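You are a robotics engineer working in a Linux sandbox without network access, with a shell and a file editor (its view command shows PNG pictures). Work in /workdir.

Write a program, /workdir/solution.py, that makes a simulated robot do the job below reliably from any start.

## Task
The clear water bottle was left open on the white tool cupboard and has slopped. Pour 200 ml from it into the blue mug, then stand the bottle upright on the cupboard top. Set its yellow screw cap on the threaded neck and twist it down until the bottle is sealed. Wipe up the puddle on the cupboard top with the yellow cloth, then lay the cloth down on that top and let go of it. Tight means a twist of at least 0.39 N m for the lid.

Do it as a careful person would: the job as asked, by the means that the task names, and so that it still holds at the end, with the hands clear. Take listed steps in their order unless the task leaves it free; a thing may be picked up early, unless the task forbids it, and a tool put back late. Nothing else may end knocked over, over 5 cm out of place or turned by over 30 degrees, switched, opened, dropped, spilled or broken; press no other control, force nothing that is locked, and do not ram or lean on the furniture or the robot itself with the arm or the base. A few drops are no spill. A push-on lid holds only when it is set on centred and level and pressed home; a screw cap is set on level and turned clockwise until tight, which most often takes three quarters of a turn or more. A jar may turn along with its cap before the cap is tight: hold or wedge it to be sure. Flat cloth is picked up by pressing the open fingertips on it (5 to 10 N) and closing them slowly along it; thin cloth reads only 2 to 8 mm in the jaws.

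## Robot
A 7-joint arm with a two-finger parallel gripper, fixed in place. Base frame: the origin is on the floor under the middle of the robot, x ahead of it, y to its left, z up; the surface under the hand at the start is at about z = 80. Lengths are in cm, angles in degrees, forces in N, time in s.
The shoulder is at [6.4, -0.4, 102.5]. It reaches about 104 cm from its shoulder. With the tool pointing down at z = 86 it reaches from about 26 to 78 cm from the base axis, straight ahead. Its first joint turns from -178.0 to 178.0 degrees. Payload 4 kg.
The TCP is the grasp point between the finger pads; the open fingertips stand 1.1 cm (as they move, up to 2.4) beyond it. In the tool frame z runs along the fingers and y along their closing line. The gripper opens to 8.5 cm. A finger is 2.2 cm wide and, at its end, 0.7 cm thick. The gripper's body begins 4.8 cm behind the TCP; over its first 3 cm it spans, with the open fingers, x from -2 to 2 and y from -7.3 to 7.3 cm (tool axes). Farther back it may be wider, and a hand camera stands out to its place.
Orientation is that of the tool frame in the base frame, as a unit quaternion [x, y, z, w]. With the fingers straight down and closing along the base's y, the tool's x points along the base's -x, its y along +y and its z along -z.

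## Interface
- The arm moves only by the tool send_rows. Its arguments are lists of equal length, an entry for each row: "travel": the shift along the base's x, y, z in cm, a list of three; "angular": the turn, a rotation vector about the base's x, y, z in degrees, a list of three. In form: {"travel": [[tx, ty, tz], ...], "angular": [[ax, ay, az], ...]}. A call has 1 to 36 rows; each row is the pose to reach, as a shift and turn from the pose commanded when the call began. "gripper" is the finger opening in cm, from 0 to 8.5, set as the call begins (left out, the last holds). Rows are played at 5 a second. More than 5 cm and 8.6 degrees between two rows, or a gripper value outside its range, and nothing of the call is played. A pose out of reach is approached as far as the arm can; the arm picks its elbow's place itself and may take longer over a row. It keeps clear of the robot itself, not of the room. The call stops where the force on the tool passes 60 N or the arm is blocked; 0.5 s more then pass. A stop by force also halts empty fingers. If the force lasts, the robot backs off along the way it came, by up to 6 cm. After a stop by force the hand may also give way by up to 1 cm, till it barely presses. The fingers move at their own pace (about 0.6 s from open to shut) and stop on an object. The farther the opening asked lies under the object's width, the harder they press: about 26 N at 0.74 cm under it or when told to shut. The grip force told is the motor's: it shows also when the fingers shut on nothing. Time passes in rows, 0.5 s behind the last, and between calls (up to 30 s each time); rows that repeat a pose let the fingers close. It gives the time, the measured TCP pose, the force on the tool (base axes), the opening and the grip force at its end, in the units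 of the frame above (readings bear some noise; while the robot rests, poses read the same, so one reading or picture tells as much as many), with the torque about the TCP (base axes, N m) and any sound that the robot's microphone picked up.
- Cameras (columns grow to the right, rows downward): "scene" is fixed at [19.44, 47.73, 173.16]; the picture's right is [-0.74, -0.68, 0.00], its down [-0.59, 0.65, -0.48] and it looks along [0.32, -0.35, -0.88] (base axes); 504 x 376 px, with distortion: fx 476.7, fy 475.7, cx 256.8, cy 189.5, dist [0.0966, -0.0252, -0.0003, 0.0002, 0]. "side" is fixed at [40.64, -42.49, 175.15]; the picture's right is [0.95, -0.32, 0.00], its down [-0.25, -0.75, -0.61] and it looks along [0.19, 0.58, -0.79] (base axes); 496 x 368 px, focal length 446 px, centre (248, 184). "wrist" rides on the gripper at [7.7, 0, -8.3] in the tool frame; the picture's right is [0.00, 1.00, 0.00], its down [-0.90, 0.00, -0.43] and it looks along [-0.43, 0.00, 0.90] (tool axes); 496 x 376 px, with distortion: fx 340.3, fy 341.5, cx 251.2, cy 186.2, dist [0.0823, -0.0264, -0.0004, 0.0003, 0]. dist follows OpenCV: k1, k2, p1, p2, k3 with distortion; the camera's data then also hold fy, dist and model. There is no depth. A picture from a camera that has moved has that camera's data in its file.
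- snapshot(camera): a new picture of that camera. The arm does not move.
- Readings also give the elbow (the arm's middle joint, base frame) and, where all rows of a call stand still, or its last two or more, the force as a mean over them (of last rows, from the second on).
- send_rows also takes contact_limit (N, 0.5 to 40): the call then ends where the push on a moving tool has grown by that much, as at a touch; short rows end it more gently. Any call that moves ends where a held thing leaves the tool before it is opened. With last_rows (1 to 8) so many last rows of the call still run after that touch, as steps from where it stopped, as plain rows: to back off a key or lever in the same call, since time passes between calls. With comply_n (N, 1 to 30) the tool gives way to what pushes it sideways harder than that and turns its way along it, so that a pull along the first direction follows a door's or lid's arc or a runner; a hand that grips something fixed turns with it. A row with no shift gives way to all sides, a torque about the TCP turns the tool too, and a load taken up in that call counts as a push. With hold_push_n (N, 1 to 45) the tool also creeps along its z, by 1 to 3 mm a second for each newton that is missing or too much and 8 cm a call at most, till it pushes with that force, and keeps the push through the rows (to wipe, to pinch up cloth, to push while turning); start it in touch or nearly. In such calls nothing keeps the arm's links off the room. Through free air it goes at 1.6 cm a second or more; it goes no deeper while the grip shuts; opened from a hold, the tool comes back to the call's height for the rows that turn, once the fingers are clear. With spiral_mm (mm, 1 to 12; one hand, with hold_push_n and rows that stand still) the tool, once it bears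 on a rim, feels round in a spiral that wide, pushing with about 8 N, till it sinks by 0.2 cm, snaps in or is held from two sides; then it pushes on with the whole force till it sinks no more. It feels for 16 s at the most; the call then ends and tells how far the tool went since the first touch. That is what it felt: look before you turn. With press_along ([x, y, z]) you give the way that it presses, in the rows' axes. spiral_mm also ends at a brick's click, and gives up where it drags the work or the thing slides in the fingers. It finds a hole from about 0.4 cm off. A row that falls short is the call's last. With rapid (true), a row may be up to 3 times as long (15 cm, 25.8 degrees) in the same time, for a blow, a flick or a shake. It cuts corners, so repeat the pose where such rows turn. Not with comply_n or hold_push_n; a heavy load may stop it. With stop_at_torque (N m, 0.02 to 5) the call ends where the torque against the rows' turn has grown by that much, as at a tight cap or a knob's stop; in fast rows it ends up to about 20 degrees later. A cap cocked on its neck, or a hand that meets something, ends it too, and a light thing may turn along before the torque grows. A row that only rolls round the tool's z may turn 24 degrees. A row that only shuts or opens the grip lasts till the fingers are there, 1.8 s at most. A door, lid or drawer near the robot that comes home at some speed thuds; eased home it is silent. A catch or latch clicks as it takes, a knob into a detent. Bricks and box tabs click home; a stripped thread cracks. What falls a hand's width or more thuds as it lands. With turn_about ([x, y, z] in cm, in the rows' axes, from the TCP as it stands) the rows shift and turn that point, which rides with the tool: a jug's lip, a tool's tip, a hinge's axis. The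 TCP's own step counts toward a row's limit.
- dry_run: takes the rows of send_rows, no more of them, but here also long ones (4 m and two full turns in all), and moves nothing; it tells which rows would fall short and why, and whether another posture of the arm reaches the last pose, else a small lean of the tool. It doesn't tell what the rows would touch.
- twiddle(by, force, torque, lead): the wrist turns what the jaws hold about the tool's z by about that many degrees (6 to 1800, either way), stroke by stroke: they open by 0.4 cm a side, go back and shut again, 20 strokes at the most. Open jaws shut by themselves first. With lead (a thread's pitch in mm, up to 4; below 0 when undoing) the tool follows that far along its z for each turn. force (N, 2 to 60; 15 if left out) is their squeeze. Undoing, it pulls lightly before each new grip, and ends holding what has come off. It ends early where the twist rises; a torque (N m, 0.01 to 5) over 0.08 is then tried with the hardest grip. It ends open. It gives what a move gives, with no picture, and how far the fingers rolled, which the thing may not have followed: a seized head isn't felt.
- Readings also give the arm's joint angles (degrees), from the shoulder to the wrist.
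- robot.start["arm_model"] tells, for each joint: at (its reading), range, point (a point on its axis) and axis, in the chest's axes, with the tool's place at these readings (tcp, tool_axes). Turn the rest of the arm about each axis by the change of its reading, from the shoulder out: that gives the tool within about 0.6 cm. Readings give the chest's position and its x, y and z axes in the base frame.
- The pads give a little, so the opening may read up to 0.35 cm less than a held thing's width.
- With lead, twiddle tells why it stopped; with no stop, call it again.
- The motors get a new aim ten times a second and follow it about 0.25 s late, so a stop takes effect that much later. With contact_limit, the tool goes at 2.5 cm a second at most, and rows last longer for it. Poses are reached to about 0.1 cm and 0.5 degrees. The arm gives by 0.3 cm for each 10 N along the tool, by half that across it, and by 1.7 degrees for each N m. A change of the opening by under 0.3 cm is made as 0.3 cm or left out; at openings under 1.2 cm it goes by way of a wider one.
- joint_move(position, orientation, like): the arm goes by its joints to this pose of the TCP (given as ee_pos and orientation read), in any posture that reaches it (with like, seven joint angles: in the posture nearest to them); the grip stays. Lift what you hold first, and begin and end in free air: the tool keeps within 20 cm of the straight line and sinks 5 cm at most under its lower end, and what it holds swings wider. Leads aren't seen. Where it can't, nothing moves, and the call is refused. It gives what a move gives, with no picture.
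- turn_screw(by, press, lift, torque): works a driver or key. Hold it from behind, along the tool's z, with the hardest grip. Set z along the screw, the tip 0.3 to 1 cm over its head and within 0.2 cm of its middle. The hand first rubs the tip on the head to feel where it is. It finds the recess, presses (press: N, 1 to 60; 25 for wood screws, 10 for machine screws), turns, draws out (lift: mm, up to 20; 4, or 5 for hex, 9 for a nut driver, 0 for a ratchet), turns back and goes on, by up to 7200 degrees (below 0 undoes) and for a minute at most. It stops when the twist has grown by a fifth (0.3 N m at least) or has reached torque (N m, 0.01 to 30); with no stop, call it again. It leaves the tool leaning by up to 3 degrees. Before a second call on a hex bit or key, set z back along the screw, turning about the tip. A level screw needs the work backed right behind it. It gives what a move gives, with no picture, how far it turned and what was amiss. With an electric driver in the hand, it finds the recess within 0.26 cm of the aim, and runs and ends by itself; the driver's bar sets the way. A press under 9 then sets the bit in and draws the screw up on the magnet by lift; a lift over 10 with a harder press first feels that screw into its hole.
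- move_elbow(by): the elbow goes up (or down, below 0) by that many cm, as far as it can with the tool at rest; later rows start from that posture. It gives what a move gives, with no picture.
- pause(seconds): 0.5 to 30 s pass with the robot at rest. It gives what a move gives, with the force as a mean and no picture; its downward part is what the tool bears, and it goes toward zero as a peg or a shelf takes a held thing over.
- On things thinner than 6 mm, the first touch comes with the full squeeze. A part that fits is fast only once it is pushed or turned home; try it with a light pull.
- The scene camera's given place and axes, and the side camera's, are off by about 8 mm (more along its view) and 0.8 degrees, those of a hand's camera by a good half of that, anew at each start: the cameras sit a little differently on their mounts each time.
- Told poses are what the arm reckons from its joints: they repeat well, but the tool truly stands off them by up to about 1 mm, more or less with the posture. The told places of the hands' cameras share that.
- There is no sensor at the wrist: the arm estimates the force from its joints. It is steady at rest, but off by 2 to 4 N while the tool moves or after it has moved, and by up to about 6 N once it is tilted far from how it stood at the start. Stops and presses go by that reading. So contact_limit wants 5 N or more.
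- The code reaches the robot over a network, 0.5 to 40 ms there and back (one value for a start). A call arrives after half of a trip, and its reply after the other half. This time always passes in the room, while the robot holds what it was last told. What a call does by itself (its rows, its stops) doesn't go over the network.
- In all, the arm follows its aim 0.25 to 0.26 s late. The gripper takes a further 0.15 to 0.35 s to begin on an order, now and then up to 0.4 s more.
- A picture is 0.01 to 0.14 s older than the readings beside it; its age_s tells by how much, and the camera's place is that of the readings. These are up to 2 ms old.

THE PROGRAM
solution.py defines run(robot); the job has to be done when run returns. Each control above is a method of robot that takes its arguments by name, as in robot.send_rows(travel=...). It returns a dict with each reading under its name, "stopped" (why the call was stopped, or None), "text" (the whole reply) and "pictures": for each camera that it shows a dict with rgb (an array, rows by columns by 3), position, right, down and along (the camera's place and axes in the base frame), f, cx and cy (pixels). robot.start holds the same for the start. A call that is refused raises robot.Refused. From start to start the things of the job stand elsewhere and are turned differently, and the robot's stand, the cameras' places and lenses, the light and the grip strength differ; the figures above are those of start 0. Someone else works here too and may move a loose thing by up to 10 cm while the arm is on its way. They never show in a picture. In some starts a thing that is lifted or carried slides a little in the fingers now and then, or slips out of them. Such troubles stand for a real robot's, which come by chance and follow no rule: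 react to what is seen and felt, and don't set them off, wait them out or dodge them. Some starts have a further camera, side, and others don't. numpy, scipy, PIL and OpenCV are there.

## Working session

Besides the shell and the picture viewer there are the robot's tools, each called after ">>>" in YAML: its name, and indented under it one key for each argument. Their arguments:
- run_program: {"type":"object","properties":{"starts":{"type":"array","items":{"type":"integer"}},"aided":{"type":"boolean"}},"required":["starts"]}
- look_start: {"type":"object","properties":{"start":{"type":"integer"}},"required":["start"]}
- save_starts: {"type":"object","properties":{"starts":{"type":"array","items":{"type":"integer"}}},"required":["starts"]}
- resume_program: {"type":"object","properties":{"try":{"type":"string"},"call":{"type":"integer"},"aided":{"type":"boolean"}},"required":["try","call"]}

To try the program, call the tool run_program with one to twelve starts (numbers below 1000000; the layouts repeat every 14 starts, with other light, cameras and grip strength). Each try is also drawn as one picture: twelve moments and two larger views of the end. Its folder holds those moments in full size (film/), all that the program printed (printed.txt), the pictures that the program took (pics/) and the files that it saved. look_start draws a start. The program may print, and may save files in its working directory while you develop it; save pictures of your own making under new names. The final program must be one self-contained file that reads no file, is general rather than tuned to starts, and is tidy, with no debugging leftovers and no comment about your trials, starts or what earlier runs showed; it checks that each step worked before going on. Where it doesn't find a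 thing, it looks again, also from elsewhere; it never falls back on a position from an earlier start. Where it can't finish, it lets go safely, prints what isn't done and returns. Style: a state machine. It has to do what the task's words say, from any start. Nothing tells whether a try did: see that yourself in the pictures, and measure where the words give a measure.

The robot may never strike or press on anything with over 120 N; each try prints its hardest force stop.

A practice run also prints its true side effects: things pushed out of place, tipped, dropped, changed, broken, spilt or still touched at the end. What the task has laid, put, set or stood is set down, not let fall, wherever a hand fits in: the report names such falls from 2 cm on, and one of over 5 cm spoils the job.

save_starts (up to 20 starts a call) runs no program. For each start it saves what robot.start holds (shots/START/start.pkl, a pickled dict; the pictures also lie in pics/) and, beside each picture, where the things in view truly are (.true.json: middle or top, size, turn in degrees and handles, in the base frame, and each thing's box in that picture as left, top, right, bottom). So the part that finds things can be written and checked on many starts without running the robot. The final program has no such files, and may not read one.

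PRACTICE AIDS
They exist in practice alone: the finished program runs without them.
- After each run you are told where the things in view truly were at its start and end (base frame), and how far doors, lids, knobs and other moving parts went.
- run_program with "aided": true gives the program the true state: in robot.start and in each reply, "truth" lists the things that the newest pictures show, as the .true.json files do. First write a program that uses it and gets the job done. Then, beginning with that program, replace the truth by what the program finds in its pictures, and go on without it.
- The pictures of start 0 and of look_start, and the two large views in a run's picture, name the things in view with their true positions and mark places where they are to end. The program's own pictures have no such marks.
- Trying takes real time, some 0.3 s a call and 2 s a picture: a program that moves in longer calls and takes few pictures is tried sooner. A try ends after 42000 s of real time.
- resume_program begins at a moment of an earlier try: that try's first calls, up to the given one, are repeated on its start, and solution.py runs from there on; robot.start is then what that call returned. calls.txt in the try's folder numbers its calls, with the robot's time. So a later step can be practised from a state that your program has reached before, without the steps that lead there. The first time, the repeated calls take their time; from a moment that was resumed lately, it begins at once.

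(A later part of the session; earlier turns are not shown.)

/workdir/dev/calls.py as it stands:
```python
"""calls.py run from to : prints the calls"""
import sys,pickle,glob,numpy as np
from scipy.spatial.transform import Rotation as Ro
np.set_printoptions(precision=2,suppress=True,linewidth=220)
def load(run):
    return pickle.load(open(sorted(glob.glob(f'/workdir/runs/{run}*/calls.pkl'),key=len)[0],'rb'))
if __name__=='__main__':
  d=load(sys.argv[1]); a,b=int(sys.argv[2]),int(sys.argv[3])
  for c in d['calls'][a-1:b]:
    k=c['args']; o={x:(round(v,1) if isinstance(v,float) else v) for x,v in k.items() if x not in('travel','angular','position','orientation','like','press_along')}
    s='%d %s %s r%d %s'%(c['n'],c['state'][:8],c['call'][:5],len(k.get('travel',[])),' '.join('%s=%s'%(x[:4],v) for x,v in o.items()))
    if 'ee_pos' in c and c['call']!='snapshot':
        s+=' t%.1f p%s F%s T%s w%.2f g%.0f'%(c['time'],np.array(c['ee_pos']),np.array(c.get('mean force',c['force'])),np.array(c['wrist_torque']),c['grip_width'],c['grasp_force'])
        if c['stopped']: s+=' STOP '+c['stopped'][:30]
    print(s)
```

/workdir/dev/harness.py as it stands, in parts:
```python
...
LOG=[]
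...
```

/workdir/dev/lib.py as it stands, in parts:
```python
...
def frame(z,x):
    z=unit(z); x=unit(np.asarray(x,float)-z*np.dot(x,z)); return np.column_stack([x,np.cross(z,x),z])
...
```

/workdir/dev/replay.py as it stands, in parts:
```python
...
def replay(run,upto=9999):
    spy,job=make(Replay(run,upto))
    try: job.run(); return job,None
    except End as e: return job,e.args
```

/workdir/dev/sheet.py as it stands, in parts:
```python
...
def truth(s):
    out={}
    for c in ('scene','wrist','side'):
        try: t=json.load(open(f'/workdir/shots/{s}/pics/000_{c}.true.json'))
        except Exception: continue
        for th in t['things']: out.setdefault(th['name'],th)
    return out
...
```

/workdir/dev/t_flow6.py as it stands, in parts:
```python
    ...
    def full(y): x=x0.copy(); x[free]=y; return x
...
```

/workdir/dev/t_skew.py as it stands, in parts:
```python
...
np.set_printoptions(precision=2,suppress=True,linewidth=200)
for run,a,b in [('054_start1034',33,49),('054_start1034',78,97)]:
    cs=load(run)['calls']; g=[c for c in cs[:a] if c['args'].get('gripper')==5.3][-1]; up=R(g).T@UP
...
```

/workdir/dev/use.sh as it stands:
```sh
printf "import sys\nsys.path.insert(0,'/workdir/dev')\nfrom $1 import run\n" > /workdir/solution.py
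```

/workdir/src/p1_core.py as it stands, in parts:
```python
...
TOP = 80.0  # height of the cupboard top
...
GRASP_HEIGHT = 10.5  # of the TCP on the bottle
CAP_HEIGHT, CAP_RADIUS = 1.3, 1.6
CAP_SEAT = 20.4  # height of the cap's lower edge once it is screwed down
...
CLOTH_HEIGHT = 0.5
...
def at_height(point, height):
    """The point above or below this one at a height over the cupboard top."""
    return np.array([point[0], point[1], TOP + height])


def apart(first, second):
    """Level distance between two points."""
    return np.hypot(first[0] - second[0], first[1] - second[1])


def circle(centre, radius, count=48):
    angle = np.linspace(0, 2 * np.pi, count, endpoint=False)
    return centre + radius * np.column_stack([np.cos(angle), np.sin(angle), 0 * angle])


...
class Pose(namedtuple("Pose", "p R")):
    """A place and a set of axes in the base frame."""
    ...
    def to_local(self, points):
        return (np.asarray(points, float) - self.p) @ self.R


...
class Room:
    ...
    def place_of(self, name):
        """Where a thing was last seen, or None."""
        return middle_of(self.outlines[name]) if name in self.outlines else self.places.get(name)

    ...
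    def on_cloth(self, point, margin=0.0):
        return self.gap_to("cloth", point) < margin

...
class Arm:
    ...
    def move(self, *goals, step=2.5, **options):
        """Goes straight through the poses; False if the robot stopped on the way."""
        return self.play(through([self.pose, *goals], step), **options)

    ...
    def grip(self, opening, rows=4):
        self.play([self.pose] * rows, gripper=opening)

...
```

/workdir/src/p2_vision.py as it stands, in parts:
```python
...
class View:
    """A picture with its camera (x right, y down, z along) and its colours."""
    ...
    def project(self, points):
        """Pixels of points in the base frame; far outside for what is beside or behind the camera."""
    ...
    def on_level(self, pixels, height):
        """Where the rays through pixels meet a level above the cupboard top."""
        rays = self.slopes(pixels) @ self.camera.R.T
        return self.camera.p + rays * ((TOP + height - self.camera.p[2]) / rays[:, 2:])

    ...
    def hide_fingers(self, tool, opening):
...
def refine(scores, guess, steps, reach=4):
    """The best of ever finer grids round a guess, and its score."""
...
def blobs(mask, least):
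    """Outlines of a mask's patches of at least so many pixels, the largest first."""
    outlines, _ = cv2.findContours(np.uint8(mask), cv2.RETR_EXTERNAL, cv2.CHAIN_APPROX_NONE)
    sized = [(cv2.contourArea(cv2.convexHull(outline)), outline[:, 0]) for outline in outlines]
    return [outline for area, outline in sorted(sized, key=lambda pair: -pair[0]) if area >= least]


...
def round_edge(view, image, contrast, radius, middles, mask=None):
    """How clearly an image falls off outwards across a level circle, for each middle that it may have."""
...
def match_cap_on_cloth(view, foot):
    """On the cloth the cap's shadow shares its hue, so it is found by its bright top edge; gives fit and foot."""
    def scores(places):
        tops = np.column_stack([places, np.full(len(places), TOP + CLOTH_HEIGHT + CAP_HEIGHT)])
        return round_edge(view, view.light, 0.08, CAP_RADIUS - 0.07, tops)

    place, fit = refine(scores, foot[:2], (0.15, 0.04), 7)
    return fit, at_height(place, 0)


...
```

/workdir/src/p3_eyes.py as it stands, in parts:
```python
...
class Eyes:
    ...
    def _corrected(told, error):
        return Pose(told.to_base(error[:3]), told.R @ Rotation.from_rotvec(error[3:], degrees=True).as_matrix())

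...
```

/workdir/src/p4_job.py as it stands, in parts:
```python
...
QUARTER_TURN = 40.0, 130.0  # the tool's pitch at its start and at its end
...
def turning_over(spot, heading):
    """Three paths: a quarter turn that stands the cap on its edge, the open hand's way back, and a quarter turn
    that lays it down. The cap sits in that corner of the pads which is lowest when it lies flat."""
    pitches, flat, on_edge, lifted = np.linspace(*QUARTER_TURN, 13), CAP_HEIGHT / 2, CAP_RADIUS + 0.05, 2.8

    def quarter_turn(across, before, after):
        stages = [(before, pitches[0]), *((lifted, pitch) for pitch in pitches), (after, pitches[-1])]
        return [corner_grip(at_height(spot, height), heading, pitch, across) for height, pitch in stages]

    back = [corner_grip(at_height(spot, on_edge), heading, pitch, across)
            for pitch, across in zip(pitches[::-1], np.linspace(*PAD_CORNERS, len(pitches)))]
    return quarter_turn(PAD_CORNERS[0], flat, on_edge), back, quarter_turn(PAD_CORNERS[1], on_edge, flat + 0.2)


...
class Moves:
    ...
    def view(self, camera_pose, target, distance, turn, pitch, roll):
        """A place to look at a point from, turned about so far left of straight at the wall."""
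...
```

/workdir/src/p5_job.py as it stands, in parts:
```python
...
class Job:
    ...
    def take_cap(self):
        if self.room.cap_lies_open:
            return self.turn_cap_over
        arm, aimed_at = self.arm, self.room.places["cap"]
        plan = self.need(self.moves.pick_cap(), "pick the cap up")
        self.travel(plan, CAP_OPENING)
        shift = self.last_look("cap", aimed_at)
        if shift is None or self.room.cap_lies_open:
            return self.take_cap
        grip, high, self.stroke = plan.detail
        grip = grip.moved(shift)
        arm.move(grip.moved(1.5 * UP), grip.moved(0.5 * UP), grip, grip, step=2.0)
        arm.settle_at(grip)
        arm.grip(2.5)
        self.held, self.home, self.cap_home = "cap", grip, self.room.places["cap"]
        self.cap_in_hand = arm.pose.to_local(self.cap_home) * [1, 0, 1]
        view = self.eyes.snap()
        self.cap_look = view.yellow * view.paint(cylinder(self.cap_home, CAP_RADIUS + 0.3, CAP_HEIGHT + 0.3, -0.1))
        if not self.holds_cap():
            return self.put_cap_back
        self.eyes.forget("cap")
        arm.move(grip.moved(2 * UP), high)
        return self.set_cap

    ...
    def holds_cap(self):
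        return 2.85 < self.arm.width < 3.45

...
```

```bash
cd /workdir; cat dev/t_dbg.py; cat dev/replay.py; cat dev/pics.py; python3 dev/calls.py 057_start1034 228 246 | cut -c1-200
```

```text
import sys; sys.path[:0]=['/workdir/dev','/workdir/src']
from t_plan import *
def explain(j,path,opening,skip=(),load=None,bends=(1,-1)):
    o=''
    for b in bends:
        q=j.kinematics.inverse(path,b); f,r=j.planner.clearances(q,opening,skip,load)
        o+=' b%d q4 %.0f..%.0f q5 %.0f..%.0f q6 %.0f..%.0f q7 %.0f..%.0f f%.1f r%.1f;'%(b,q[:,3].min(),q[:,3].max(),q[:,4].min(),q[:,4].max(),q[:,5].min(),q[:,5].max(),q[:,6].min(),q[:,6].max(),f,r)
    return o
if __name__=='__main__':
  for s in map(int,sys.argv[1:]):
    j=setup(s); room=j.room; A=room.ahead
    g=j.grasp_plan(); (st,be,gr),j.grip_pitch,op=g.detail
    print(s,'grasp',g.cost,heading_of(gr.R[:,2])-A,g.joints,explain(j,g.path,op,('bottle',)))
    put(j,be.moved(2*UP),np.sign(g.joints[5])); j.arm.width=5.8; room.places.pop('bottle')
    load=bottle_balls(j.arm.pose,j.arm.pose.p-GRASP_HEIGHT*UP)
    for side in (1,-1):
      for turn in range(-70,41,10):
        print(side,turn,explain(j,[j.pour_pose(A+turn,side,t) for t in range(0,101,10)],5.8,('mug',),load))
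"""replays the recorded replies of a run to the present program"""
import sys,pickle; sys.path[:0]=['/workdir/src','/workdir/dev']
from harness import *
class End(BaseException): pass
class Replay:
    class Refused(Exception): pass
    def __init__(s,run,upto=9999):
        d=pickle.load(open(f'/workdir/runs/{run}/calls.pkl','rb')); s.start=d['start']; s.calls=d['calls'][:upto]; s.i=0
    def __getattr__(s,name):
        def f(**k):
            if s.i>=len(s.calls) or s.calls[s.i]['call']!=name: raise End(name,k)
            c=dict(s.calls[s.i]); s.i+=1
            if 'refused' in c: raise s.Refused(c['refused'])
            if name=='snapshot': c['pictures']={k['camera']:c['pic']}
            c['truth']=list(c['truth'].values())
            return c
        return f
def replay(run,upto=9999):
    spy,job=make(Replay(run,upto))
    try: job.run(); return job,None
    except End as e: return job,e.args
"""pics.py run name scale cols n n n : montage of the snapshots at these calls"""
import sys,cv2,numpy as np
from calls import load
d=load(sys.argv[1]); sc=float(sys.argv[3]); cols=int(sys.argv[4]); ims=[]
for n in map(int,sys.argv[5:]):
    c=d['calls'][n-1]; im=np.ascontiguousarray(np.asarray(c['pic']['rgb'])[...,::-1]); im=cv2.resize(im,(int(496*sc),int(376*sc)),interpolation=cv2.INTER_CUBIC)
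    cv2.putText(im,str(n),(4,16),0,0.55,(0,0,255),2); ims.append(im)
while len(ims)%cols: ims.append(ims[0]*0)
cv2.imwrite('/workdir/view/%s.png'%sys.argv[2],np.vstack([np.hstack(ims[i:i+cols]) for i in range(0,len(ims),cols)]))
228 take_cap send_ r4 grip=3.5 t412.0 p[ 52.17  22.42 104.18] F[-0.6 -1.7 -0.4] T[ 0.07 -0.07 -0.05] w3.48 g0
229 take_cap send_ r4 grip=2.5 t413.7 p[ 52.17  22.42 104.19] F[-0.49 -1.85 -0.39] T[ 0.1  -0.06 -0.03] w2.48 g0
230 look_for send_ r4 grip=5.0 t415.4 p[ 52.17  22.42 104.19] F[-0.51 -1.83 -0.39] T[ 0.07 -0.08 -0.04] w4.97 g0
231 look_for send_ r2  t416.3 p[ 52.16  22.38 109.18] F[-1.  -1.3 -0.7] T[ 0.09 -0.16 -0.24] w4.97 g0
232 look_for joint r0  t419.4 p[ 42.31  15.02 102.57] F[ 0.4  0.8 -0.6] T[-0.09  0.03  0.05] w4.97 g0
233 look_for send_ r2 grip=8.5 t420.8 p[ 42.32  15.03 102.59] F[-0.34  0.52 -0.6 ] T[-0.09 -0.06  0.02] w8.52 g0
234 look_for snaps r0 came=wrist
235 look_for joint r0  t423.3 p[ 43.76  21.18 115.76] F[ 0.5  1.7 -2. ] T[-0.35 -0.13 -0.25] w8.52 g0
236 look_for snaps r0 came=wrist
237 look_for joint r0  t426.0 p[ 45.96   1.51 115.75] F[1.3 0.2 0.1] T[-0.23  0.14  0.07] w8.52 g0
238 look_for snaps r0 came=wrist
239 look_for joint r0  t430.3 p[ 46.92  13.24 111.14] F[-1.5 -0.9 -0.1] T[-0.04 -0.35  0.06] w8.52 g0
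240 look_for joint r0  t434.4 p[ 47.75  33.23 115.74] F[ 0.  -1.1  1.2] T[-0.19 -0.04  0.06] w8.52 g0
241 look_for snaps r0 came=wrist
242 look_for joint r0  t439.5 p[ 41.    13.92 110.17] F[-0.2  0.  -0.4] T[-0.03  0.02  0.17] w8.52 g0
243 look_for joint r0  t444.2 p[ 36.8   11.13 115.7 ] F[ 0.1  0.2 -0.2] T[-0.2 -0.1 -0.1] w8.52 g0
244 look_for snaps r0 came=wrist
245 look_for joint r0  t448.9 p[ 59.21  -5.04 115.74] F[ 0.1  0.8 -0.2] T[-0.52 -0.12 -0.07] w8.52 g0
246 look_for snaps r0 came=wrist
```

```bash
cd /workdir; cat > dev/t_capcloth.py <<'E'
import sys; sys.path[:0]=['/workdir/dev','/workdir/src']
from replay import *
job,_=replay('057_start1034',246)
eyes,room=job.eyes,job.room
views=eyes.views[-6:]
print(job.arm.robot.truth['lid'])
crops=[]
for v in views:
    for o in blobs(v.amber*v.clear>0.4,25)[:8]:
        g=v.on_level((o.min(0)+o.max(0))/2,0.6)[0]
        if room.on_cloth(g,1.5):
            f,p=match_cap_on_cloth(v,g); print(np.round(room.frame.to_local(g),2),round(f,2),np.round(room.frame.to_local(p),2),len(o))
            c=((o.min(0)+o.max(0))//2); im=np.pad(v.rgb,((40,40),(40,40),(0,0)))[c[1]:c[1]+80,c[0]:c[0]+80]
            a=np.pad(v.amber,40)[c[1]:c[1]+80,c[0]:c[0]+80]
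            im=cv2.resize(np.uint8(np.clip(im[...,::-1],0,255)),None,fx=3,fy=3,interpolation=cv2.INTER_CUBIC)
            a=cv2.resize(np.uint8(a*255),None,fx=3,fy=3)
            for q in v.project(circle(at_height(p,1.8),1.53,24)):
                cv2.circle(im,tuple(np.int32((q-c+40+.5)*3)),1,(0,0,255),-1)
            crops.append(np.vstack([im,np.dstack([a]*3)]))
    print('--')
cv2.imwrite('view/cc.png',np.hstack(crops))
E
python3 dev/t_capcloth.py
```

```text
The mug holds 212 ml.
{'name': 'lid', 'centre': [62.1, 14.5, 99.9], 'size': [3.2, 3.2, 1.3], 'yaw': 135.0, 'tilt': 0, 'foot_top_z': [99.2, 100.6]}
--
--
--
--
[-13.62   0.5    0.6 ] 0.14 [-13.73   0.45   0.  ] 230
--
[-13.15  -8.51   0.6 ] 0.12 [-11.37  -8.62   0.  ] 32
--
```

View /workdir/view/cc.png

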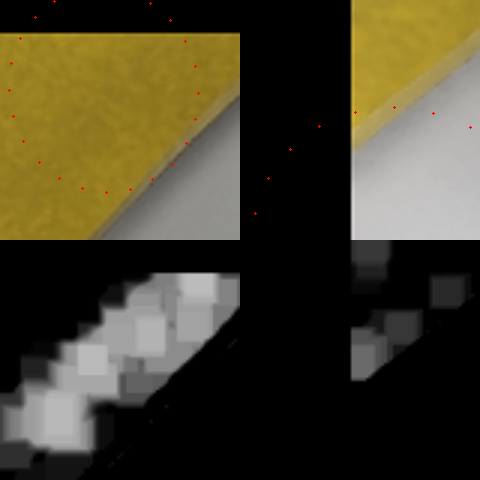

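```bash
cd /workdir; cat > dev/t_capcloth.py <<'E'
import sys; sys.path[:0]=['/workdir/dev','/workdir/src']
from replay import *
job,_=replay('057_start1034',116)
eyes,room=job.eyes,job.room
D=pickle.load(open('/workdir/runs/057_start1034/calls.pkl','rb'))
def view_of(c):
    v=View(c['pic']); v.camera=eyes._corrected(v.told,eyes.error); p,q,w=c['ee']; v.hide_fingers(Pose(np.array(p),Rotation.from_quat(q).as_matrix()),w); return v
views=[view_of(D['calls'][n-1]) for n in (234,236,238,241,244,246)]
if __name__=='__main__':
  print(D['calls'][-1]['truth']['lid'], room.frame.to_local(D['calls'][-1]['truth']['lid']['centre']))
  crops=[]
  for v in views:
    for o in blobs(v.amber*v.clear>0.4,25)[:8]:
        g=v.on_level((o.min(0)+o.max(0))/2,0.6)[0]
        if room.on_cloth(g,1.5):
            f,p=match_cap_on_cloth(v,g); print(np.round(room.frame.to_local(g),2),round(f,2),np.round(room.frame.to_local(p),2),len(o))
            c=((o.min(0)+o.max(0))//2); im=np.pad(v.rgb,((40,40),(40,40),(0,0)))[c[1]:c[1]+80,c[0]:c[0]+80]
            a=np.pad(v.amber,40)[c[1]:c[1]+80,c[0]:c[0]+80]
            im=cv2.resize(np.uint8(np.clip(im[...,::-1],0,255)),None,fx=3,fy=3,interpolation=cv2.INTER_CUBIC)
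            a=cv2.resize(np.uint8(a*255),None,fx=3,fy=3)
            for q in v.project(circle(at_height(p,1.8),1.53,24)):
                cv2.circle(im,tuple(np.int32((q-c+40+.5)*3)),1,(0,0,255),-1)
            crops.append(np.vstack([im,np.dstack([a]*3)]))
    print('--')
  cv2.imwrite('view/cc.png',np.hstack(crops))
E
python3 dev/t_capcloth.py
```

```text
The mug holds 212 ml.
{'name': 'lid', 'centre': [54.6, 30.6, 81.2], 'size': [3.2, 3.2, 1.3], 'yaw': -27.0, 'tilt': 179, 'foot_top_z': [80.5, 81.9]} [-21.     1.57   1.2 ]
[-21.15   1.7    0.6 ] 0.55 [-21.04   1.65   0.  ] 113
--
[-21.16   1.63   0.6 ] 0.77 [-21.06   1.64   0.  ] 82
--
[-21.11   1.68   0.6 ] 0.36 [-20.96   1.52   0.  ] 78
--
[-21.14   1.51   0.6 ] 0.94 [-21.14   1.51   0.  ] 87
--
[-21.01   1.78   0.6 ] 0.24 [-20.93   1.62   0.  ] 77
--
--
```

View /workdir/view/cc.png

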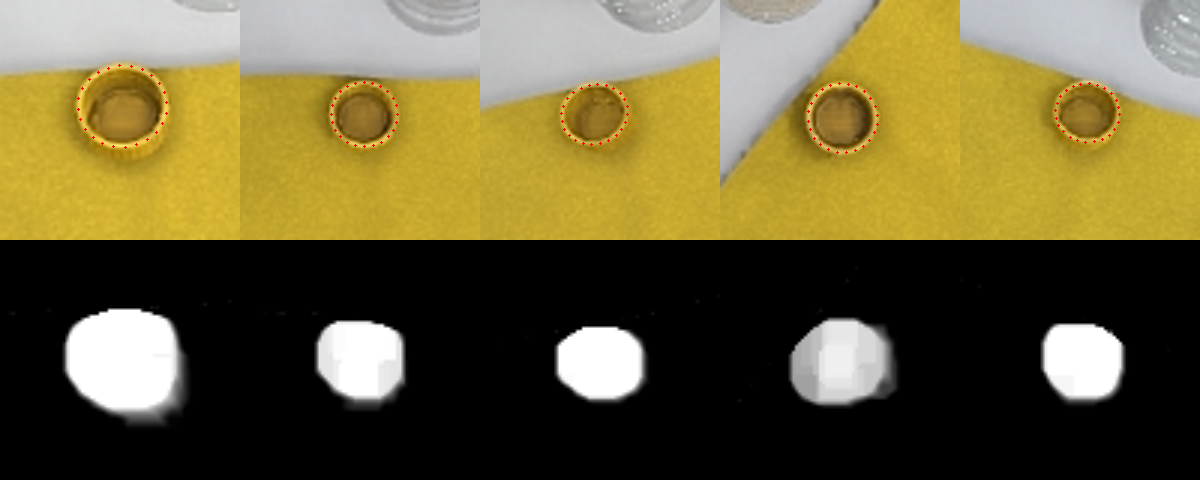

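```bash
cd /workdir; cat > dev/t_cc2.py <<'E'
from t_capcloth import *
truth=np.array([54.6,30.6,80])
for R in (1.15,1.2,1.25,1.3,1.35):
  out=[]
  for v in views:
    for o in blobs(v.amber*v.clear>0.4,25)[:8]:
        g=v.on_level((o.min(0)+o.max(0))/2,0.6)[0]
        if room.on_cloth(g,1.5):
            def scores(places):
                tops = np.column_stack([places, np.full(len(places), TOP + CLOTH_HEIGHT + CAP_HEIGHT)])
                return round_edge(v, -v.light, 0.15, R, tops)
            p,f=refine(scores,g[:2],(0.15,0.04),7)
            out.append('%.2f %s'%(f,np.round(p-truth[:2],2)))
  print(R,out)
# false alarms: anywhere on the cloth
rng=np.random.default_rng(0); fs=[]
for v in views:
  for _ in range(25):
    g=room.place_of('cloth')+np.append(rng.uniform(-11,11,2),0)
    if apart(g,truth)<4: continue
    def scores(places):
        tops = np.column_stack([places, np.full(len(places), TOP + CLOTH_HEIGHT + CAP_HEIGHT)])
        return round_edge(v, -v.light, 0.15, 1.25, tops)
    fs.append((refine(scores,g[:2],(0.15,0.04),7)[1],match_cap_on_cloth(v,g)[0]))
print(np.sort(fs,0)[-8:])
E
python3 dev/t_cc2.py
```

```text
The mug holds 212 ml.
1.15 ['0.69 [-0.13 -0.19]', '0.39 [ 0.01 -0.19]', '0.46 [ 0.3  -0.11]', '0.46 [-0.26 -0.17]', '0.56 [-0.16 -0.14]']
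1.2 ['0.78 [-0.13 -0.11]', '0.91 [-0.11  0.05]', '0.54 [ 0.  -0.3]', '0.73 [-0.17  0.14]', '0.63 [-0.09 -0.18]']
1.25 ['0.79 [-0.1  -0.11]', '0.97 [-0.15  0.01]', '0.53 [ 0.   -0.11]', '0.98 [-0.14  0.12]', '0.64 [0.1  0.01]']
1.3 ['0.94 [0.02 0.08]', '0.94 [-0.03  0.16]', '0.93 [ 0.   -0.04]', '1.00 [-0.14  0.12]', '0.93 [0.06 0.05]']
1.35 ['0.99 [0.02 0.08]', '0.99 [0.01 0.12]', '0.99 [ 0.   -0.04]', '1.00 [-0.14  0.09]', '0.99 [0.1  0.05]']
[[0.18 0.24]
 [0.2  0.24]
 [0.2  0.25]
 [0.2  0.28]
 [0.21 0.35]
 [0.23 0.39]
 [0.25 0.43]
 [0.33 0.44]]
```

```bash
cd /workdir; python3 - <<'E'
import sys; sys.path.insert(0,'dev'); from ed import *
sub('src/p1_core.py',"CAP_HEIGHT, CAP_RADIUS = 1.3, 1.6","CAP_HEIGHT, CAP_RADIUS, CAP_BORE = 1.3, 1.6, 1.35")
sub('src/p2_vision.py','''    """On the cloth the cap's shadow shares its hue, so it is found by its bright top edge; gives fit and foot."""
    def scores(places):
        tops = np.column_stack([places, np.full(len(places), TOP + CLOTH_HEIGHT + CAP_HEIGHT)])
        return round_edge(view, view.light, 0.08, CAP_RADIUS - 0.07, tops)
''','''    """On the cloth the cap is found by the edge of its bright top, or of its dark hollow; gives fit and foot."""
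    def scores(places):
        tops = np.column_stack([places, np.full(len(places), TOP + CLOTH_HEIGHT + CAP_HEIGHT)])
        return np.maximum(round_edge(view, view.light, 0.08, CAP_RADIUS - 0.07, tops),
                          round_edge(view, -view.light, 0.15, CAP_BORE, tops))
''')
sub('src/p4_job.py',"np.linspace(*QUARTER_TURN, 13), CAP_HEIGHT / 2, CAP_RADIUS + 0.05, 2.8","np.linspace(*QUARTER_TURN, 13), CAP_HEIGHT / 2, CAP_RADIUS + 0.05, 2.8")
E
python3 dev/t_capcloth.py; python3 dev/calls.py 057_start1034 155 167 | cut -c1-170;  python3 dev/calls.py 057_start1034 188 214 | cut -c1-170
python3 - <<'E'
import pickle
D=pickle.load(open('/workdir/runs/057_start1034/calls.pkl','rb'))
for n in list(range(157,168))+list(range(189,199))+list(range(205,215)):
    t=D['calls'][n-1]['truth']['lid']; print(n,t['centre'],t['tilt'],t['foot_top_z'])
E
```

```text
The mug holds 212 ml.
{'name': 'lid', 'centre': [54.6, 30.6, 81.2], 'size': [3.2, 3.2, 1.3], 'yaw': -27.0, 'tilt': 179, 'foot_top_z': [80.5, 81.9]} [-21.     1.57   1.2 ]
[-21.15   1.7    0.6 ] 0.99 [-21.04   1.65   0.  ] 113
--
[-21.16   1.63   0.6 ] 0.99 [-21.08   1.66   0.  ] 82
--
[-21.11   1.68   0.6 ] 0.99 [-20.98   1.54   0.  ] 78
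--
[-21.14   1.51   0.6 ] 1.0 [-21.17   1.54   0.  ] 87
--
[-21.01   1.78   0.6 ] 0.99 [-20.96   1.68   0.  ] 77
--
--
155 turn_cap joint r0  t254.9 p[ 45.56  16.18 103.94] F[-0.3  0.2 -0.2] T[-0.02  0.02 -0.03] w8.52 g0
156 turn_cap joint r0  t259.0 p[64.26  9.17 86.63] F[ 0.4  0.2 -0.8] T[0.13 0.18 0.25] w8.52 g0
157 turn_cap send_ r2 grip=5.0 t260.3 p[64.26  9.17 86.62] F[ 0.41  0.21 -0.73] T[0.11 0.19 0.26] w5.01 g0
158 turn_cap snaps r0 came=wrist
159 turn_cap send_ r6  t262.1 p[62.86 14.2  82.54] F[-0.8 -0.7 -1. ] T[ 0.11 -0.17 -0.14] w5.01 g0
160 turn_cap send_ r2  t263.0 p[62.84 14.03 82.46] F[-0.5  0.  -0.8] T[ 0.15 -0.1   0.1 ] w5.01 g0
161 turn_cap send_ r4 grip=2.5 t265.2 p[62.84 14.03 82.46] F[-0.43  0.03 -0.7 ] T[ 0.14 -0.1   0.11] w3.16 g18
162 turn_cap send_ r28  t271.3 p[58.3  14.03 82.68] F[-0.8 -1.2  1.9] T[ 0.04 -0.06  0.29] w3.16 g19
163 turn_cap send_ r4 grip=4.2 t273.0 p[58.39 14.09 82.69] F[-0.81 -1.23  2.03] T[0.17 0.07 0.17] w4.20 g0
164 turn_cap send_ r21  t277.7 p[60.1  10.96 82.48] F[-1.2 -0.4 -0.4] T[ 0.12 -0.01  0.04] w4.20 g0
165 turn_cap send_ r4 grip=2.5 t279.9 p[60.1  10.96 82.48] F[-0.63 -0.34 -0.71] T[0.19 0.18 0.03] w3.16 g19
166 turn_cap send_ r24  t285.3 p[58.84 13.28 82.67] F[-1.9  1.   3.4] T[-0.01  0.    0.35] w3.16 g19
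167 turn_cap send_ r4 grip=4.2 t287.0 p[58.84 13.28 82.67] F[-1.96  0.98  3.41] T[ 0.   -0.01  0.36] w4.24 g0
188 turn_cap joint r0  t324.6 p[61.79  6.45 86.63] F[ 1.1  0.  -0.7] T[0.13 0.05 0.37] w8.48 g0
189 turn_cap send_ r2 grip=5.0 t325.9 p[61.78  6.46 86.63] F[ 0.91  0.1  -0.55] T[0.11 0.02 0.36] w5.01 g0
190 turn_cap snaps r0 came=wrist
191 turn_cap send_ r6  t327.7 p[60.51 11.21 82.49] F[-0.4 -0.3 -0.7] T[ 0.19 -0.39  0.07] w5.01 g0
192 turn_cap send_ r4 grip=2.5 t329.4 p[60.52 11.21 82.5 ] F[-0.08 -0.08  0.11] T[-0.02 -0.13  0.13] w3.12 g19
193 turn_cap send_ r26  t335.1 p[58.28 14.08 82.66] F[-1.5 -0.4  2.6] T[-0.06 -0.14  0.17] w3.12 g19
194 turn_cap send_ r4 grip=4.2 t336.6 p[58.28 14.08 82.66] F[-2.05 -1.02  2.56] T[-0.02 -0.13  0.29] w4.24 g0
195 turn_cap send_ r21  t341.3 p[60.2  10.99 82.49] F[ 1.   0.4 -1. ] T[-0.11  0.1   0.27] w4.24 g0
196 turn_cap send_ r4 grip=2.5 t343.4 p[60.2  10.99 82.49] F[ 0.75  0.48 -1.01] T[-0.11  0.1   0.25] w3.12 g19
197 turn_cap send_ r24  t348.7 p[58.8  13.33 82.66] F[-0.9 -0.8  1.9] T[-0.15 -0.05  0.19] w3.12 g19
198 turn_cap send_ r4 grip=4.2 t350.2 p[58.8  13.33 82.66] F[-0.71 -0.82  1.96] T[-0.15 -0.04  0.18] w4.20 g0
199 look_for send_ r4 grip=5.0 t351.7 p[58.8  13.33 82.66] F[-0.72 -0.82  1.98] T[-0.14 -0.01  0.17] w5.01 g0
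200 look_for send_ r2  t352.6 p[58.78 13.36 87.72] F[-0.8 -1.   1. ] T[-0.03 -0.06  0.01] w5.01 g0
201 look_for joint r0  t356.5 p[ 47.71   6.61 102.61] F[-0.2  0.5 -0.6] T[-0.2  -0.02 -0.17] w5.01 g0
202 look_for send_ r2 grip=8.5 t358.0 p[ 47.71   6.63 102.61] F[-0.27  0.47 -0.63] T[-0.18 -0.03 -0.15] w8.52 g0
203 look_for snaps r0 came=wrist
204 turn_cap joint r0  t363.7 p[61.94  4.59 86.63] F[-0.5  0.9  0.4] T[-0.21 -0.09  0.2 ] w8.52 g0
205 turn_cap send_ r2 grip=5.0 t365.0 p[61.94  4.6  86.62] F[-0.56  0.8   0.4 ] T[-0.2  -0.09  0.21] w5.01 g0
206 turn_cap snaps r0 came=wrist
207 turn_cap send_ r6  t366.9 p[60.59  9.44 82.52] F[ 0.2 -1.6 -0.1] T[ 0.33 -0.13 -0.04] w5.01 g0
208 turn_cap send_ r4 grip=2.5 t369.1 p[60.6   9.43 82.54] F[ 0.3  -1.65 -0.06] T[ 0.33 -0.12 -0.03] w3.16 g19
209 turn_cap send_ r26  t374.8 p[58.3  14.12 82.64] F[-2.2 -0.3  1.5] T[-0.03 -0.13  0.23] w3.16 g19
210 turn_cap send_ r4 grip=4.2 t376.3 p[58.3  14.12 82.64] F[-2.11 -0.32  1.56] T[ 0.   -0.12  0.23] w4.24 g0
211 turn_cap send_ r21  t381.0 p[60.15 10.97 82.53] F[-0.8  0.8 -0.5] T[-0.05 -0.1   0.16] w4.24 g0
212 turn_cap send_ r4 grip=2.5 t382.7 p[60.15 10.97 82.54] F[-0.88  0.76 -0.81] T[-0.02 -0.05  0.08] w3.12 g19
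213 turn_cap send_ r24  t388.0 p[58.82 13.25 82.63] F[-1.8 -1.9  1.5] T[0.06 0.06 0.34] w3.12 g18
214 turn_cap send_ r4 grip=4.2 t389.7 p[58.81 13.25 82.64] F[-0.6  -1.01  1.61] T[-0.12  0.01  0.24] w4.16 g0
157 [53.9, 26.3, 81.2] 0 [80.5, 81.8]
158 [53.9, 26.3, 81.2] 0 [80.5, 81.8]
159 [53.9, 26.3, 81.2] 0 [80.5, 81.8]
160 [53.9, 26.3, 81.2] 0 [80.5, 81.8]
161 [62.5, 14.9, 80.7] 180 [80.0, 81.3]
162 [59.1, 12.4, 81.7] 90 [79.8, 83.7]
163 [58.7, 12.4, 81.6] 90 [79.9, 83.3]
164 [58.7, 12.4, 81.6] 90 [79.8, 83.4]
165 [59.0, 12.6, 81.6] 90 [79.9, 83.2]
166 [59.2, 12.4, 80.7] 1 [80.0, 81.4]
167 [59.2, 12.4, 80.6] 0 [80.0, 81.3]
189 [61.4, 13.5, 94.1] 0 [93.4, 94.7]
190 [61.4, 13.5, 94.1] 0 [93.4, 94.7]
191 [61.4, 13.5, 94.1] 0 [93.4, 94.7]
192 [60.2, 12.1, 80.7] 180 [80.0, 81.3]
193 [59.2, 12.5, 81.8] 90 [79.9, 83.6]
194 [59.2, 12.5, 81.8] 90 [79.9, 83.6]
195 [59.2, 12.5, 81.8] 90 [79.9, 83.6]
196 [60.1, 11.0, 80.7] 180 [80.0, 81.3]
197 [59.7, 11.7, 82.6] 90 [80.4, 84.8]
198 [59.7, 11.7, 82.6] 90 [80.4, 84.8]
205 [59.7, 11.7, 82.6] 90 [80.4, 84.8]
206 [59.7, 11.7, 82.6] 90 [80.4, 84.8]
207 [59.7, 11.7, 82.6] 90 [80.4, 84.8]
208 [60.3, 10.2, 80.7] 180 [80.0, 81.3]
209 [59.2, 12.4, 81.8] 90 [79.6, 84.0]
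210 [59.5, 12.8, 81.6] 90 [79.4, 83.8]
211 [59.5, 12.8, 81.6] 90 [79.4, 83.8]
212 [59.1, 12.6, 81.6] 90 [79.4, 83.7]
213 [59.2, 12.4, 80.7] 0 [80.0, 81.3]
214 [59.2, 12.4, 80.6] 0 [80.0, 81.3]
```

```bash
cd /workdir; python3 - <<'E'
import sys; sys.path.insert(0,'dev'); from ed import *
sub('src/p4_job.py',"CAP_HEIGHT / 2, CAP_RADIUS + 0.05, 2.8","CAP_HEIGHT / 2, CAP_RADIUS - 0.05, 2.8")
sub('src/p5_job.py','''            arm.grip(2.5)
            if not self.holds_cap():
                break
            arm.move(*turn''','''            arm.grip(2.5)
            self.held, self.home = "cap", reach[-1]
            if not self.holds_cap():
                break
            arm.move(*turn''')
E
cat > dev/t_x.py <<'E'
import sys; sys.path[:0]=['/workdir/dev','/workdir/src']
from replay import *
job,e=replay('054_start1034',116); print(job.arm.robot.n,e and e[0]); print('\n'.join(LOG[-3:]))
E
python3 dev/t_x.py
echo '{"run":"054_start1034","n":116,"spin":15,"drops":[[-17,-6,22],[-22,-8,12],[-20,-10,6]],"go_on":true}' > dev/drop.json; sh dev/use.sh exp_drop; sed -n 112,120p runs/054_start1034/calls.txt | cut -c1-150
```

```text
The mug holds 212 ml.
117 send_rows
check_mug #104-108 t=154 cpu=1 | cap 0.24 mug 0.33 tape 0.24 bottle 0.25 ML 212 left 198
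take_cap #109-116 t=175 cpu=0 | mug 0.32 tape 0.21 bottle 0.23
set_cap #117-117 t=175 cpu=0 | mug 0.32 tape 0.21 bottle 0.23 REL -95.5 lid z 105.2
112 167.9 s snapshot
113 169.8 s send_rows
114 172.0 s send_rows
115 172.0 s snapshot
116 174.7 s send_rows
117 176.6 s send_rows
118 176.7 s snapshot
119 178.5 s send_rows
120 180.8 s send_rows
```

>>> resume_program:
  try: "054_start1034"
  call: 116
  aided: true

```text
start 1034: the program ran to its end; ended at 1182 s after 481 calls; force stops 1, the hardest at 80 N; side effects: cleaning cloth was laid on the spill, not wiped over it; picture: runs/058_start1034/film.png
truly, at the start (base frame, cm): water bottle middle [66.9, 33.7, 90.6], turned -79.0 degrees; mug middle [51.1, 48.4, 84.7], turned 36.0 degrees; tool cupboard top top [68.3, 14.6, 80.0], turned -45.0 degrees; microfibre cloth middle [46.0, 26.5, 80.3], its own corners [[62.4, 26.3, 80.5], [46.9, 42.5, 80.3], [30.5, 26.9, 80.4], [46.0, 10.7, 80.3]], 100% lying open
truly, at the end (base frame, cm): water bottle middle [62.6, 33.1, 90.6], turned 16.0 degrees; mug middle [51.1, 48.4, 84.7], turned 36.0 degrees; tool cupboard top top [68.3, 14.6, 80.0], turned -45.0 degrees; microfibre cloth middle [41.4, 27.7, 81.4], its own corners [[51.6, 26.0, 80.5], [40.6, 31.5, 80.2], [44.3, 28.4, 81.4], [41.6, 23.6, 80.3]], 35% lying open; lid middle [39.7, 25.3, 82.9], turned 106.0 degrees; top left parts cabinet drawer middle [76.1, 21.7, 103.4], slid to 0.0 (shut 0.0, open 12.5)
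truly, parts that move: middle left parts cabinet drawer slides from 0 (shut) to 125 (open) mm: 0 at the start, 0 to 0 on the way, 0 at the end; top left parts cabinet drawer slides from 0 (shut) to 125 (open) mm: 0 at the start, 0 to 0 on the way, 0 at the end; bottom left parts cabinet drawer slides from 0 (shut) to 125 (open) mm: 0 at the start, 0 to 0 on the way, 0 at the end; middle second parts cabinet drawer slides from 0 (shut) to 125 (open) mm: 0 at the start, 0 to 0 on the way, 0 at the end; top second parts cabinet drawer slides from 0 (shut) to 125 (open) mm: 0 at the start, 0 to 0 on the way, 0 at the end; bottom second parts cabinet drawer slides from 0 (shut) to 125 (open) mm: 0 at the start, 0 to 0 on the way, 0 at the end; middle third parts cabinet drawer slides from 0 (shut) to 125 (open) mm: 0 at the start, 0 to 0 on the way, 0 at the end; top third parts cabinet drawer slides from 0 (shut) to 125 (open) mm: 0 at the start, 0 to 0 on the way, 0 at the end
The mug holds 212 ml.
Stopped: the step 'take_cap' keeps failing.
Not done: seal the bottle, wipe up the puddle, lay the cloth down.
survey / take_bottle / save_bottle / take_bottle / pour / stand_bottle / check_mug / take_bottle / pour / stand_bottle / check_mug / take_cap / put_cap_back / look_for_cap / take_cap / put_cap_back / look_for_cap / take_cap / put_cap_back / look_for_cap / take_cap / put_cap_back / look_for_cap / take_cap / put_cap_back / look_for_cap / take_cap / put_cap_back / look_for_cap / take_cap / put_cap_back / look_for_cap / take_cap / put_cap_back / look_for_cap / take_cap / put_cap_back / look_for_cap / take_cap / put_cap_back / look_for_cap / take_cap / take_cap / turn_cap_over / look_for_cap / take_cap / turn_cap_over / look_for_cap / take_cap / put_cap_back / look_for_cap /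 take_cap / put_cap_back / look_for_cap / take_cap / take_cap / set_cap / put_cap_back / look_for_cap / take_cap / take_cap / set_cap / put_cap_back / look_for_cap / take_cap / take_cap / put_cap_back / look_for_cap / take_cap / take_cap / set_cap / put_cap_back / look_for_cap / take_cap / take_cap / set_cap / put_cap_back / look_for_cap / take_cap / take_cap / set_cap / put_cap_back / look_for_cap / take_cap / take_cap / set_cap / put_cap_back / look_for_cap / take_cap / set_cap / put_cap_back / look_for_cap / take_cap / take_cap / set_cap / put_cap_back / look_for_cap / take_cap / take_cap / set_cap / put_cap_back / look_for_cap / take_cap / take_cap / set_cap / put_cap_back / look_for_cap / take_cap / take_cap / set_cap / put_cap_back / look_for_cap / take_cap / take_cap / set_cap / put_cap_back / look_for_cap
```

```bash
cd /workdir; sed -n 13,75p runs/058_start1034/log.txt | cut -c1-150 | sed 's/mug 0...//; s/tape 0...//; s/bottle 0...//'
```

```text
check_mug #104-108 t=154 cpu=1 | cap 0.24    ML 212 left 198
take_cap #109-116 t=175 cpu=0 |   
   dropped at [-17, -6, 22]
put_cap_back #120-119 t=189 cpu=0 |   
look_for_cap #120-128 t=202 cpu=1 |    cap 0.46
take_cap #129-134 t=210 cpu=0 |    cap 0.24
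put_cap_back #135-134 t=210 cpu=0 |    cap 0.24
look_for_cap #135-139 t=218 cpu=0 |    cap 0.51
take_cap #140-145 t=228 cpu=0 |    cap 0.27
put_cap_back #146-145 t=228 cpu=0 |    cap 0.27
look_for_cap #146-150 t=236 cpu=0 |    cap 0.44
take_cap #151-156 t=245 cpu=0 |    cap 0.17
put_cap_back #157-156 t=245 cpu=0 |    cap 0.17
look_for_cap #157-161 t=253 cpu=0 |    cap 0.44
take_cap #162-167 t=262 cpu=0 |    cap 0.16
put_cap_back #168-167 t=262 cpu=0 |    cap 0.16
look_for_cap #168-172 t=270 cpu=0 |    cap 0.40
take_cap #173-178 t=280 cpu=0 |    cap 0.11
put_cap_back #179-178 t=280 cpu=0 |    cap 0.11
look_for_cap #179-183 t=288 cpu=0 |    cap 0.40
take_cap #184-189 t=297 cpu=0 |    cap 0.11
put_cap_back #190-189 t=297 cpu=0 |    cap 0.11
look_for_cap #190-194 t=305 cpu=0 |    cap 0.41
take_cap #195-200 t=314 cpu=0 |    cap 0.09
put_cap_back #201-200 t=314 cpu=0 |    cap 0.09
look_for_cap #201-205 t=322 cpu=0 |    cap 0.39
take_cap #206-211 t=332 cpu=0 |    cap 0.06
put_cap_back #212-211 t=332 cpu=0 |    cap 0.06
look_for_cap #212-216 t=340 cpu=0 |    cap 0.33
take_cap #217-222 t=349 cpu=0 |    cap 0.15
put_cap_back #223-222 t=349 cpu=0 |    cap 0.15
look_for_cap #223-227 t=357 cpu=0 |    cap 0.44
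take_cap #228-230 t=362 cpu=0 |    cap 0.10
take_cap #231-230 t=362 cpu=0 |    cap 0.10
   ! 240 send_rows stopped in row 11: the held thing left the tool; the commanded pose is now the measured one None
turn_cap_over #231-240 t=392 cpu=2 |    cap 11.33
look_for_cap #241-245 t=400 cpu=0 |    cap 0.20
take_cap #246-245 t=400 cpu=0 |    cap 0.20
turn_cap_over #246-256 t=432 cpu=2 |    cap 4.03
look_for_cap #257-261 t=440 cpu=0 |    cap 0.18
take_cap #262-268 t=451 cpu=0 |   
   dropped at [-22, -8, 12]
put_cap_back #272-271 t=458 cpu=0 |   
look_for_cap #272-276 t=464 cpu=0 |    cap 0.27
take_cap #277-283 t=475 cpu=0 |   
   ! 285 send_rows stopped in row 2: the force on the tool passed its limit at 80 N (the readings are from after the stop); the commanded pose is now 
   dropped at [-20, -10, 6]
put_cap_back #287-293 t=506 cpu=0 |   
look_for_cap #294-298 t=516 cpu=0 |    cap 0.57
take_cap #299-301 t=522 cpu=0 |    cap 0.38
take_cap #302-308 t=531 cpu=0 |   
set_cap #309-310 t=533 cpu=0 |    REL -88.2 lid z 107.8
put_cap_back #311-317 t=560 cpu=0 |   
look_for_cap #318-322 t=570 cpu=0 |    cap 0.36
take_cap #323-325 t=576 cpu=0 |    cap 1.05
take_cap #326-332 t=585 cpu=0 |   
set_cap #333-334 t=587 cpu=0 |    REL -101.5 lid z 108.2
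put_cap_back #335-339 t=612 cpu=0 |   
look_for_cap #340-344 t=619 cpu=0 |    cap 0.56
take_cap #345-347 t=623 cpu=0 |    cap 4.85
take_cap #348-353 t=629 cpu=0 |    cap 3.70
put_cap_back #354-353 t=629 cpu=0 |    cap 3.70
look_for_cap #354-358 t=637 cpu=0 |    cap 0.42
```

View /workdir/runs/058_start1034/film.png

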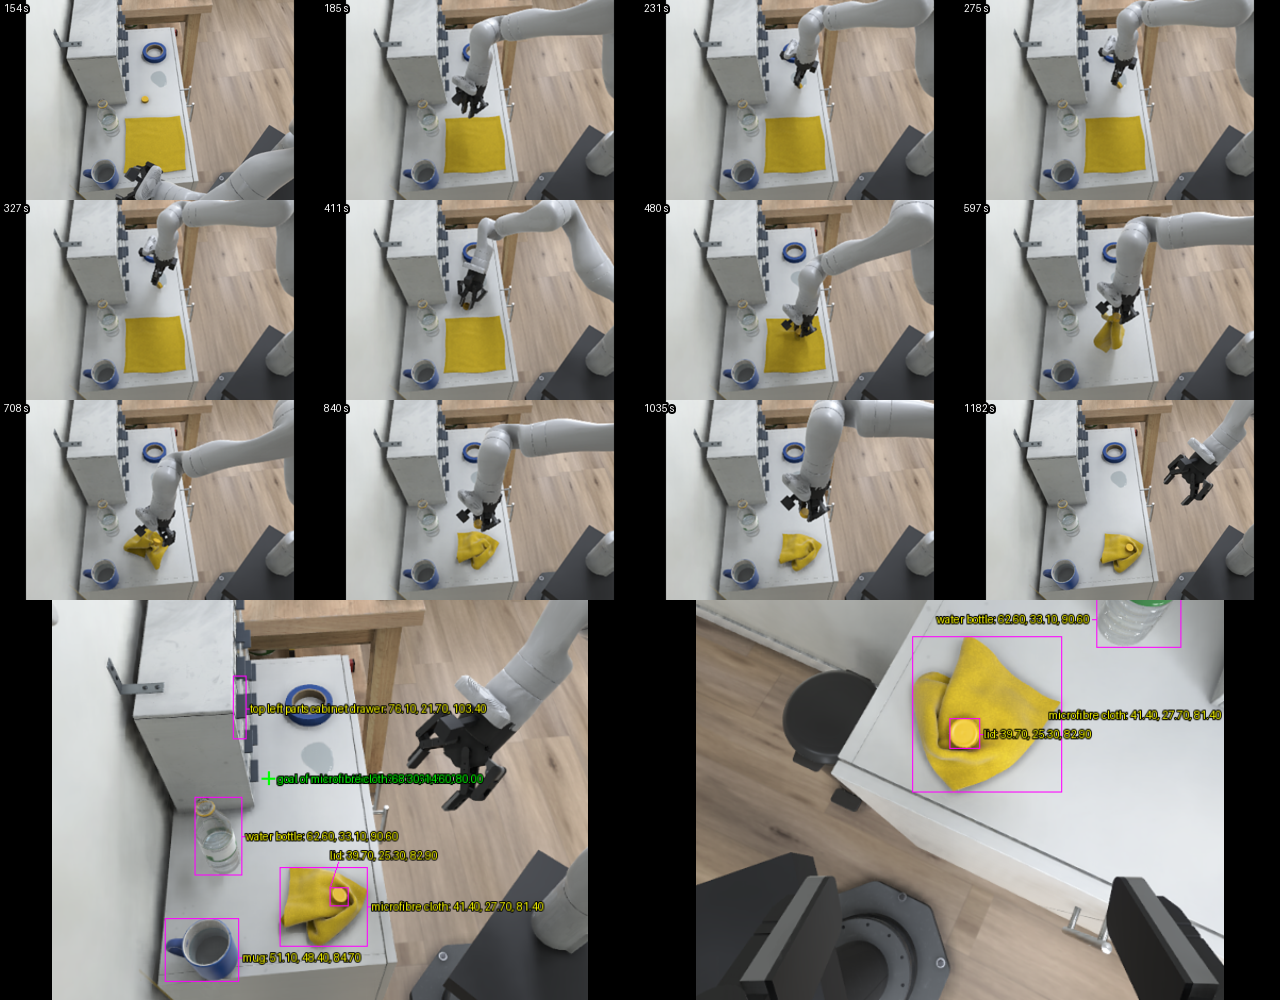

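```bash
cd /workdir; python3 dev/calls.py 058_start1034 129 135 | cut -c1-150; python3 dev/calls.py 058_start1034 279 293 | cut -c1-150; python3 - <<'E'
import pickle
D=pickle.load(open('/workdir/runs/058_start1034/calls.pkl','rb'))
for n in (128,131,133,134,145,178,222,230,240,245,276,280,282,283,284,285,286):
    t=D['calls'][n-1]['truth']['lid']; print(n,t['centre'],t['tilt'],t['foot_top_z'])
print([c['n'] for c in D['calls'][119:135] if c['call']=='snapshot'], [c['n'] for c in D['calls'][272:312] if c['call']=='snapshot'])
E
cd dev; python3 pics.py 058_start1034 a 0.8 3 128 131 134 230 282 298
```

```text
129 take_cap joint r0  t205.1 p[61.96  5.44 89.06] F[ 0.  -0.9  1.3] T[-0.05  0.09  0.13] w8.52 g0
130 take_cap send_ r2 grip=5.0 t206.6 p[62.05  5.33 89.2 ] F[-1.26 -0.75  0.09] T[-0.05 -0.12  0.13] w5.04 g0
131 take_cap snaps r0 came=wrist
132 take_cap send_ r6  t208.4 p[61.32  5.19 82.66] F[-0.5 -0.7  0. ] T[-0.11 -0.16  0.06] w5.04 g0
133 take_cap send_ r4 grip=2.5 t210.2 p[61.33  5.19 82.66] F[-0.48 -0.7   0.07] T[-0.12 -0.17  0.06] w2.52 g0
134 take_cap snaps r0 came=wrist
135 look_for send_ r4 grip=5.0 t211.9 p[61.33  5.19 82.67] F[-0.5  -0.7   0.08] T[-0.1  -0.17  0.06] w5.04 g0
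279 take_cap snaps r0 came=wrist
280 take_cap send_ r6  t470.6 p[47.57 24.95 83.14] F[-0.3  0.   0.2] T[-0.07 -0.15  0.28] w5.04 g0
281 take_cap send_ r4 grip=2.5 t472.3 p[47.58 24.94 83.15] F[-0.25  0.02  0.27] T[-0.07 -0.16  0.28] w3.12 g19
282 take_cap snaps r0 came=wrist
283 take_cap send_ r11  t475.0 p[ 47.48  24.63 108.12] F[-2.2 -0.9 -0.3] T[ 0.04 -0.31 -0.01] w3.12 g18
284 take_cap send_ r14  t478.3 p[47.18 21.67 82.67] F[-13.4  -7.5  53.6] T[-0.44  0.4   0.19] w3.12 g18
285 take_cap send_ r4 grip=3.5 t479.1 p[47.26 21.6  83.05] F[-0.9  0.4  3.9] T[-0.02  0.05  0.06] w3.16 g3 STOP stopped in row 2: the force on
286 take_cap send_ r4 grip=2.5 t480.4 p[47.35 21.75 82.84] F[-2.18 -1.59  5.8 ] T[ 0.12 -0.11 -0.03] w3.16 g20
287 put_cap_ send_ r10  t482.9 p[ 47.26  21.67 106.1 ] F[ 0.2 -1.7 -0.5] T[ 0.08  0.01 -0.02] w3.12 g20
288 put_cap_ send_ r2  t483.8 p[ 47.57  24.96 106.02] F[ 1.  -1.  -1.7] T[0.18 0.03 0.08] w3.12 g20
289 put_cap_ send_ r31 cont=6.0 t490.6 p[47.61 25.02 98.36] F[-0.4 -0.1 -0.3] T[-0.09 -0.09  0.16] w3.12 g20
290 put_cap_ send_ r31 cont=6.0 t497.2 p[47.52 24.92 90.58] F[-0.2 -0.4  0.7] T[-0.07 -0.11  0.08] w3.12 g20
291 put_cap_ send_ r31 cont=6.0 t503.2 p[47.51 25.01 84.61] F[-0.3 -1.6  3.1] T[ 0.08 -0.01  0.02] w3.12 g20 STOP stopped in row 27: the force o
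292 put_cap_ send_ r7 cont=6.0 t504.6 p[47.54 25.04 84.53] F[-1.1  0.3  5.1] T[-0.09 -0.02  0.04] w3.12 g19 STOP stopped in row 4: the force on
293 put_cap_ send_ r7 cont=6.0 t505.9 p[47.66 25.08 84.42] F[ 1.3 -0.9  4.2] T[-0.01  0.01  0.23] w3.12 g20 STOP stopped in row 4: the force on
128 [61.9, 5.3, 81.6] 90 [79.5, 83.7]
131 [61.9, 5.3, 81.6] 90 [79.5, 83.7]
133 [61.9, 5.2, 81.6] 89 [79.4, 83.7]
134 [61.9, 5.2, 81.6] 89 [79.4, 83.7]
145 [62.0, 5.1, 81.6] 89 [79.4, 83.7]
178 [62.0, 5.1, 81.6] 89 [79.4, 83.7]
222 [62.0, 5.0, 81.6] 89 [79.4, 83.7]
230 [62.0, 5.0, 81.6] 89 [79.4, 83.7]
240 [59.6, 16.3, 80.7] 177 [80.0, 81.5]
245 [59.6, 16.3, 80.6] 180 [80.0, 81.3]
276 [47.8, 25.0, 81.2] 0 [80.5, 81.8]
280 [47.8, 25.0, 81.2] 0 [80.5, 81.8]
282 [47.6, 25.1, 81.2] 0 [80.5, 81.8]
283 [47.5, 24.8, 106.1] 0 [105.4, 106.8]
284 [47.2, 21.8, 80.7] 1 [80.0, 81.4]
285 [47.2, 21.9, 81.0] 6 [80.1, 81.9]
286 [47.4, 22.0, 80.9] 6 [80.0, 81.8]
[124, 126, 128, 131, 134] [276, 279, 282, 298, 301, 303, 307, 310]
```

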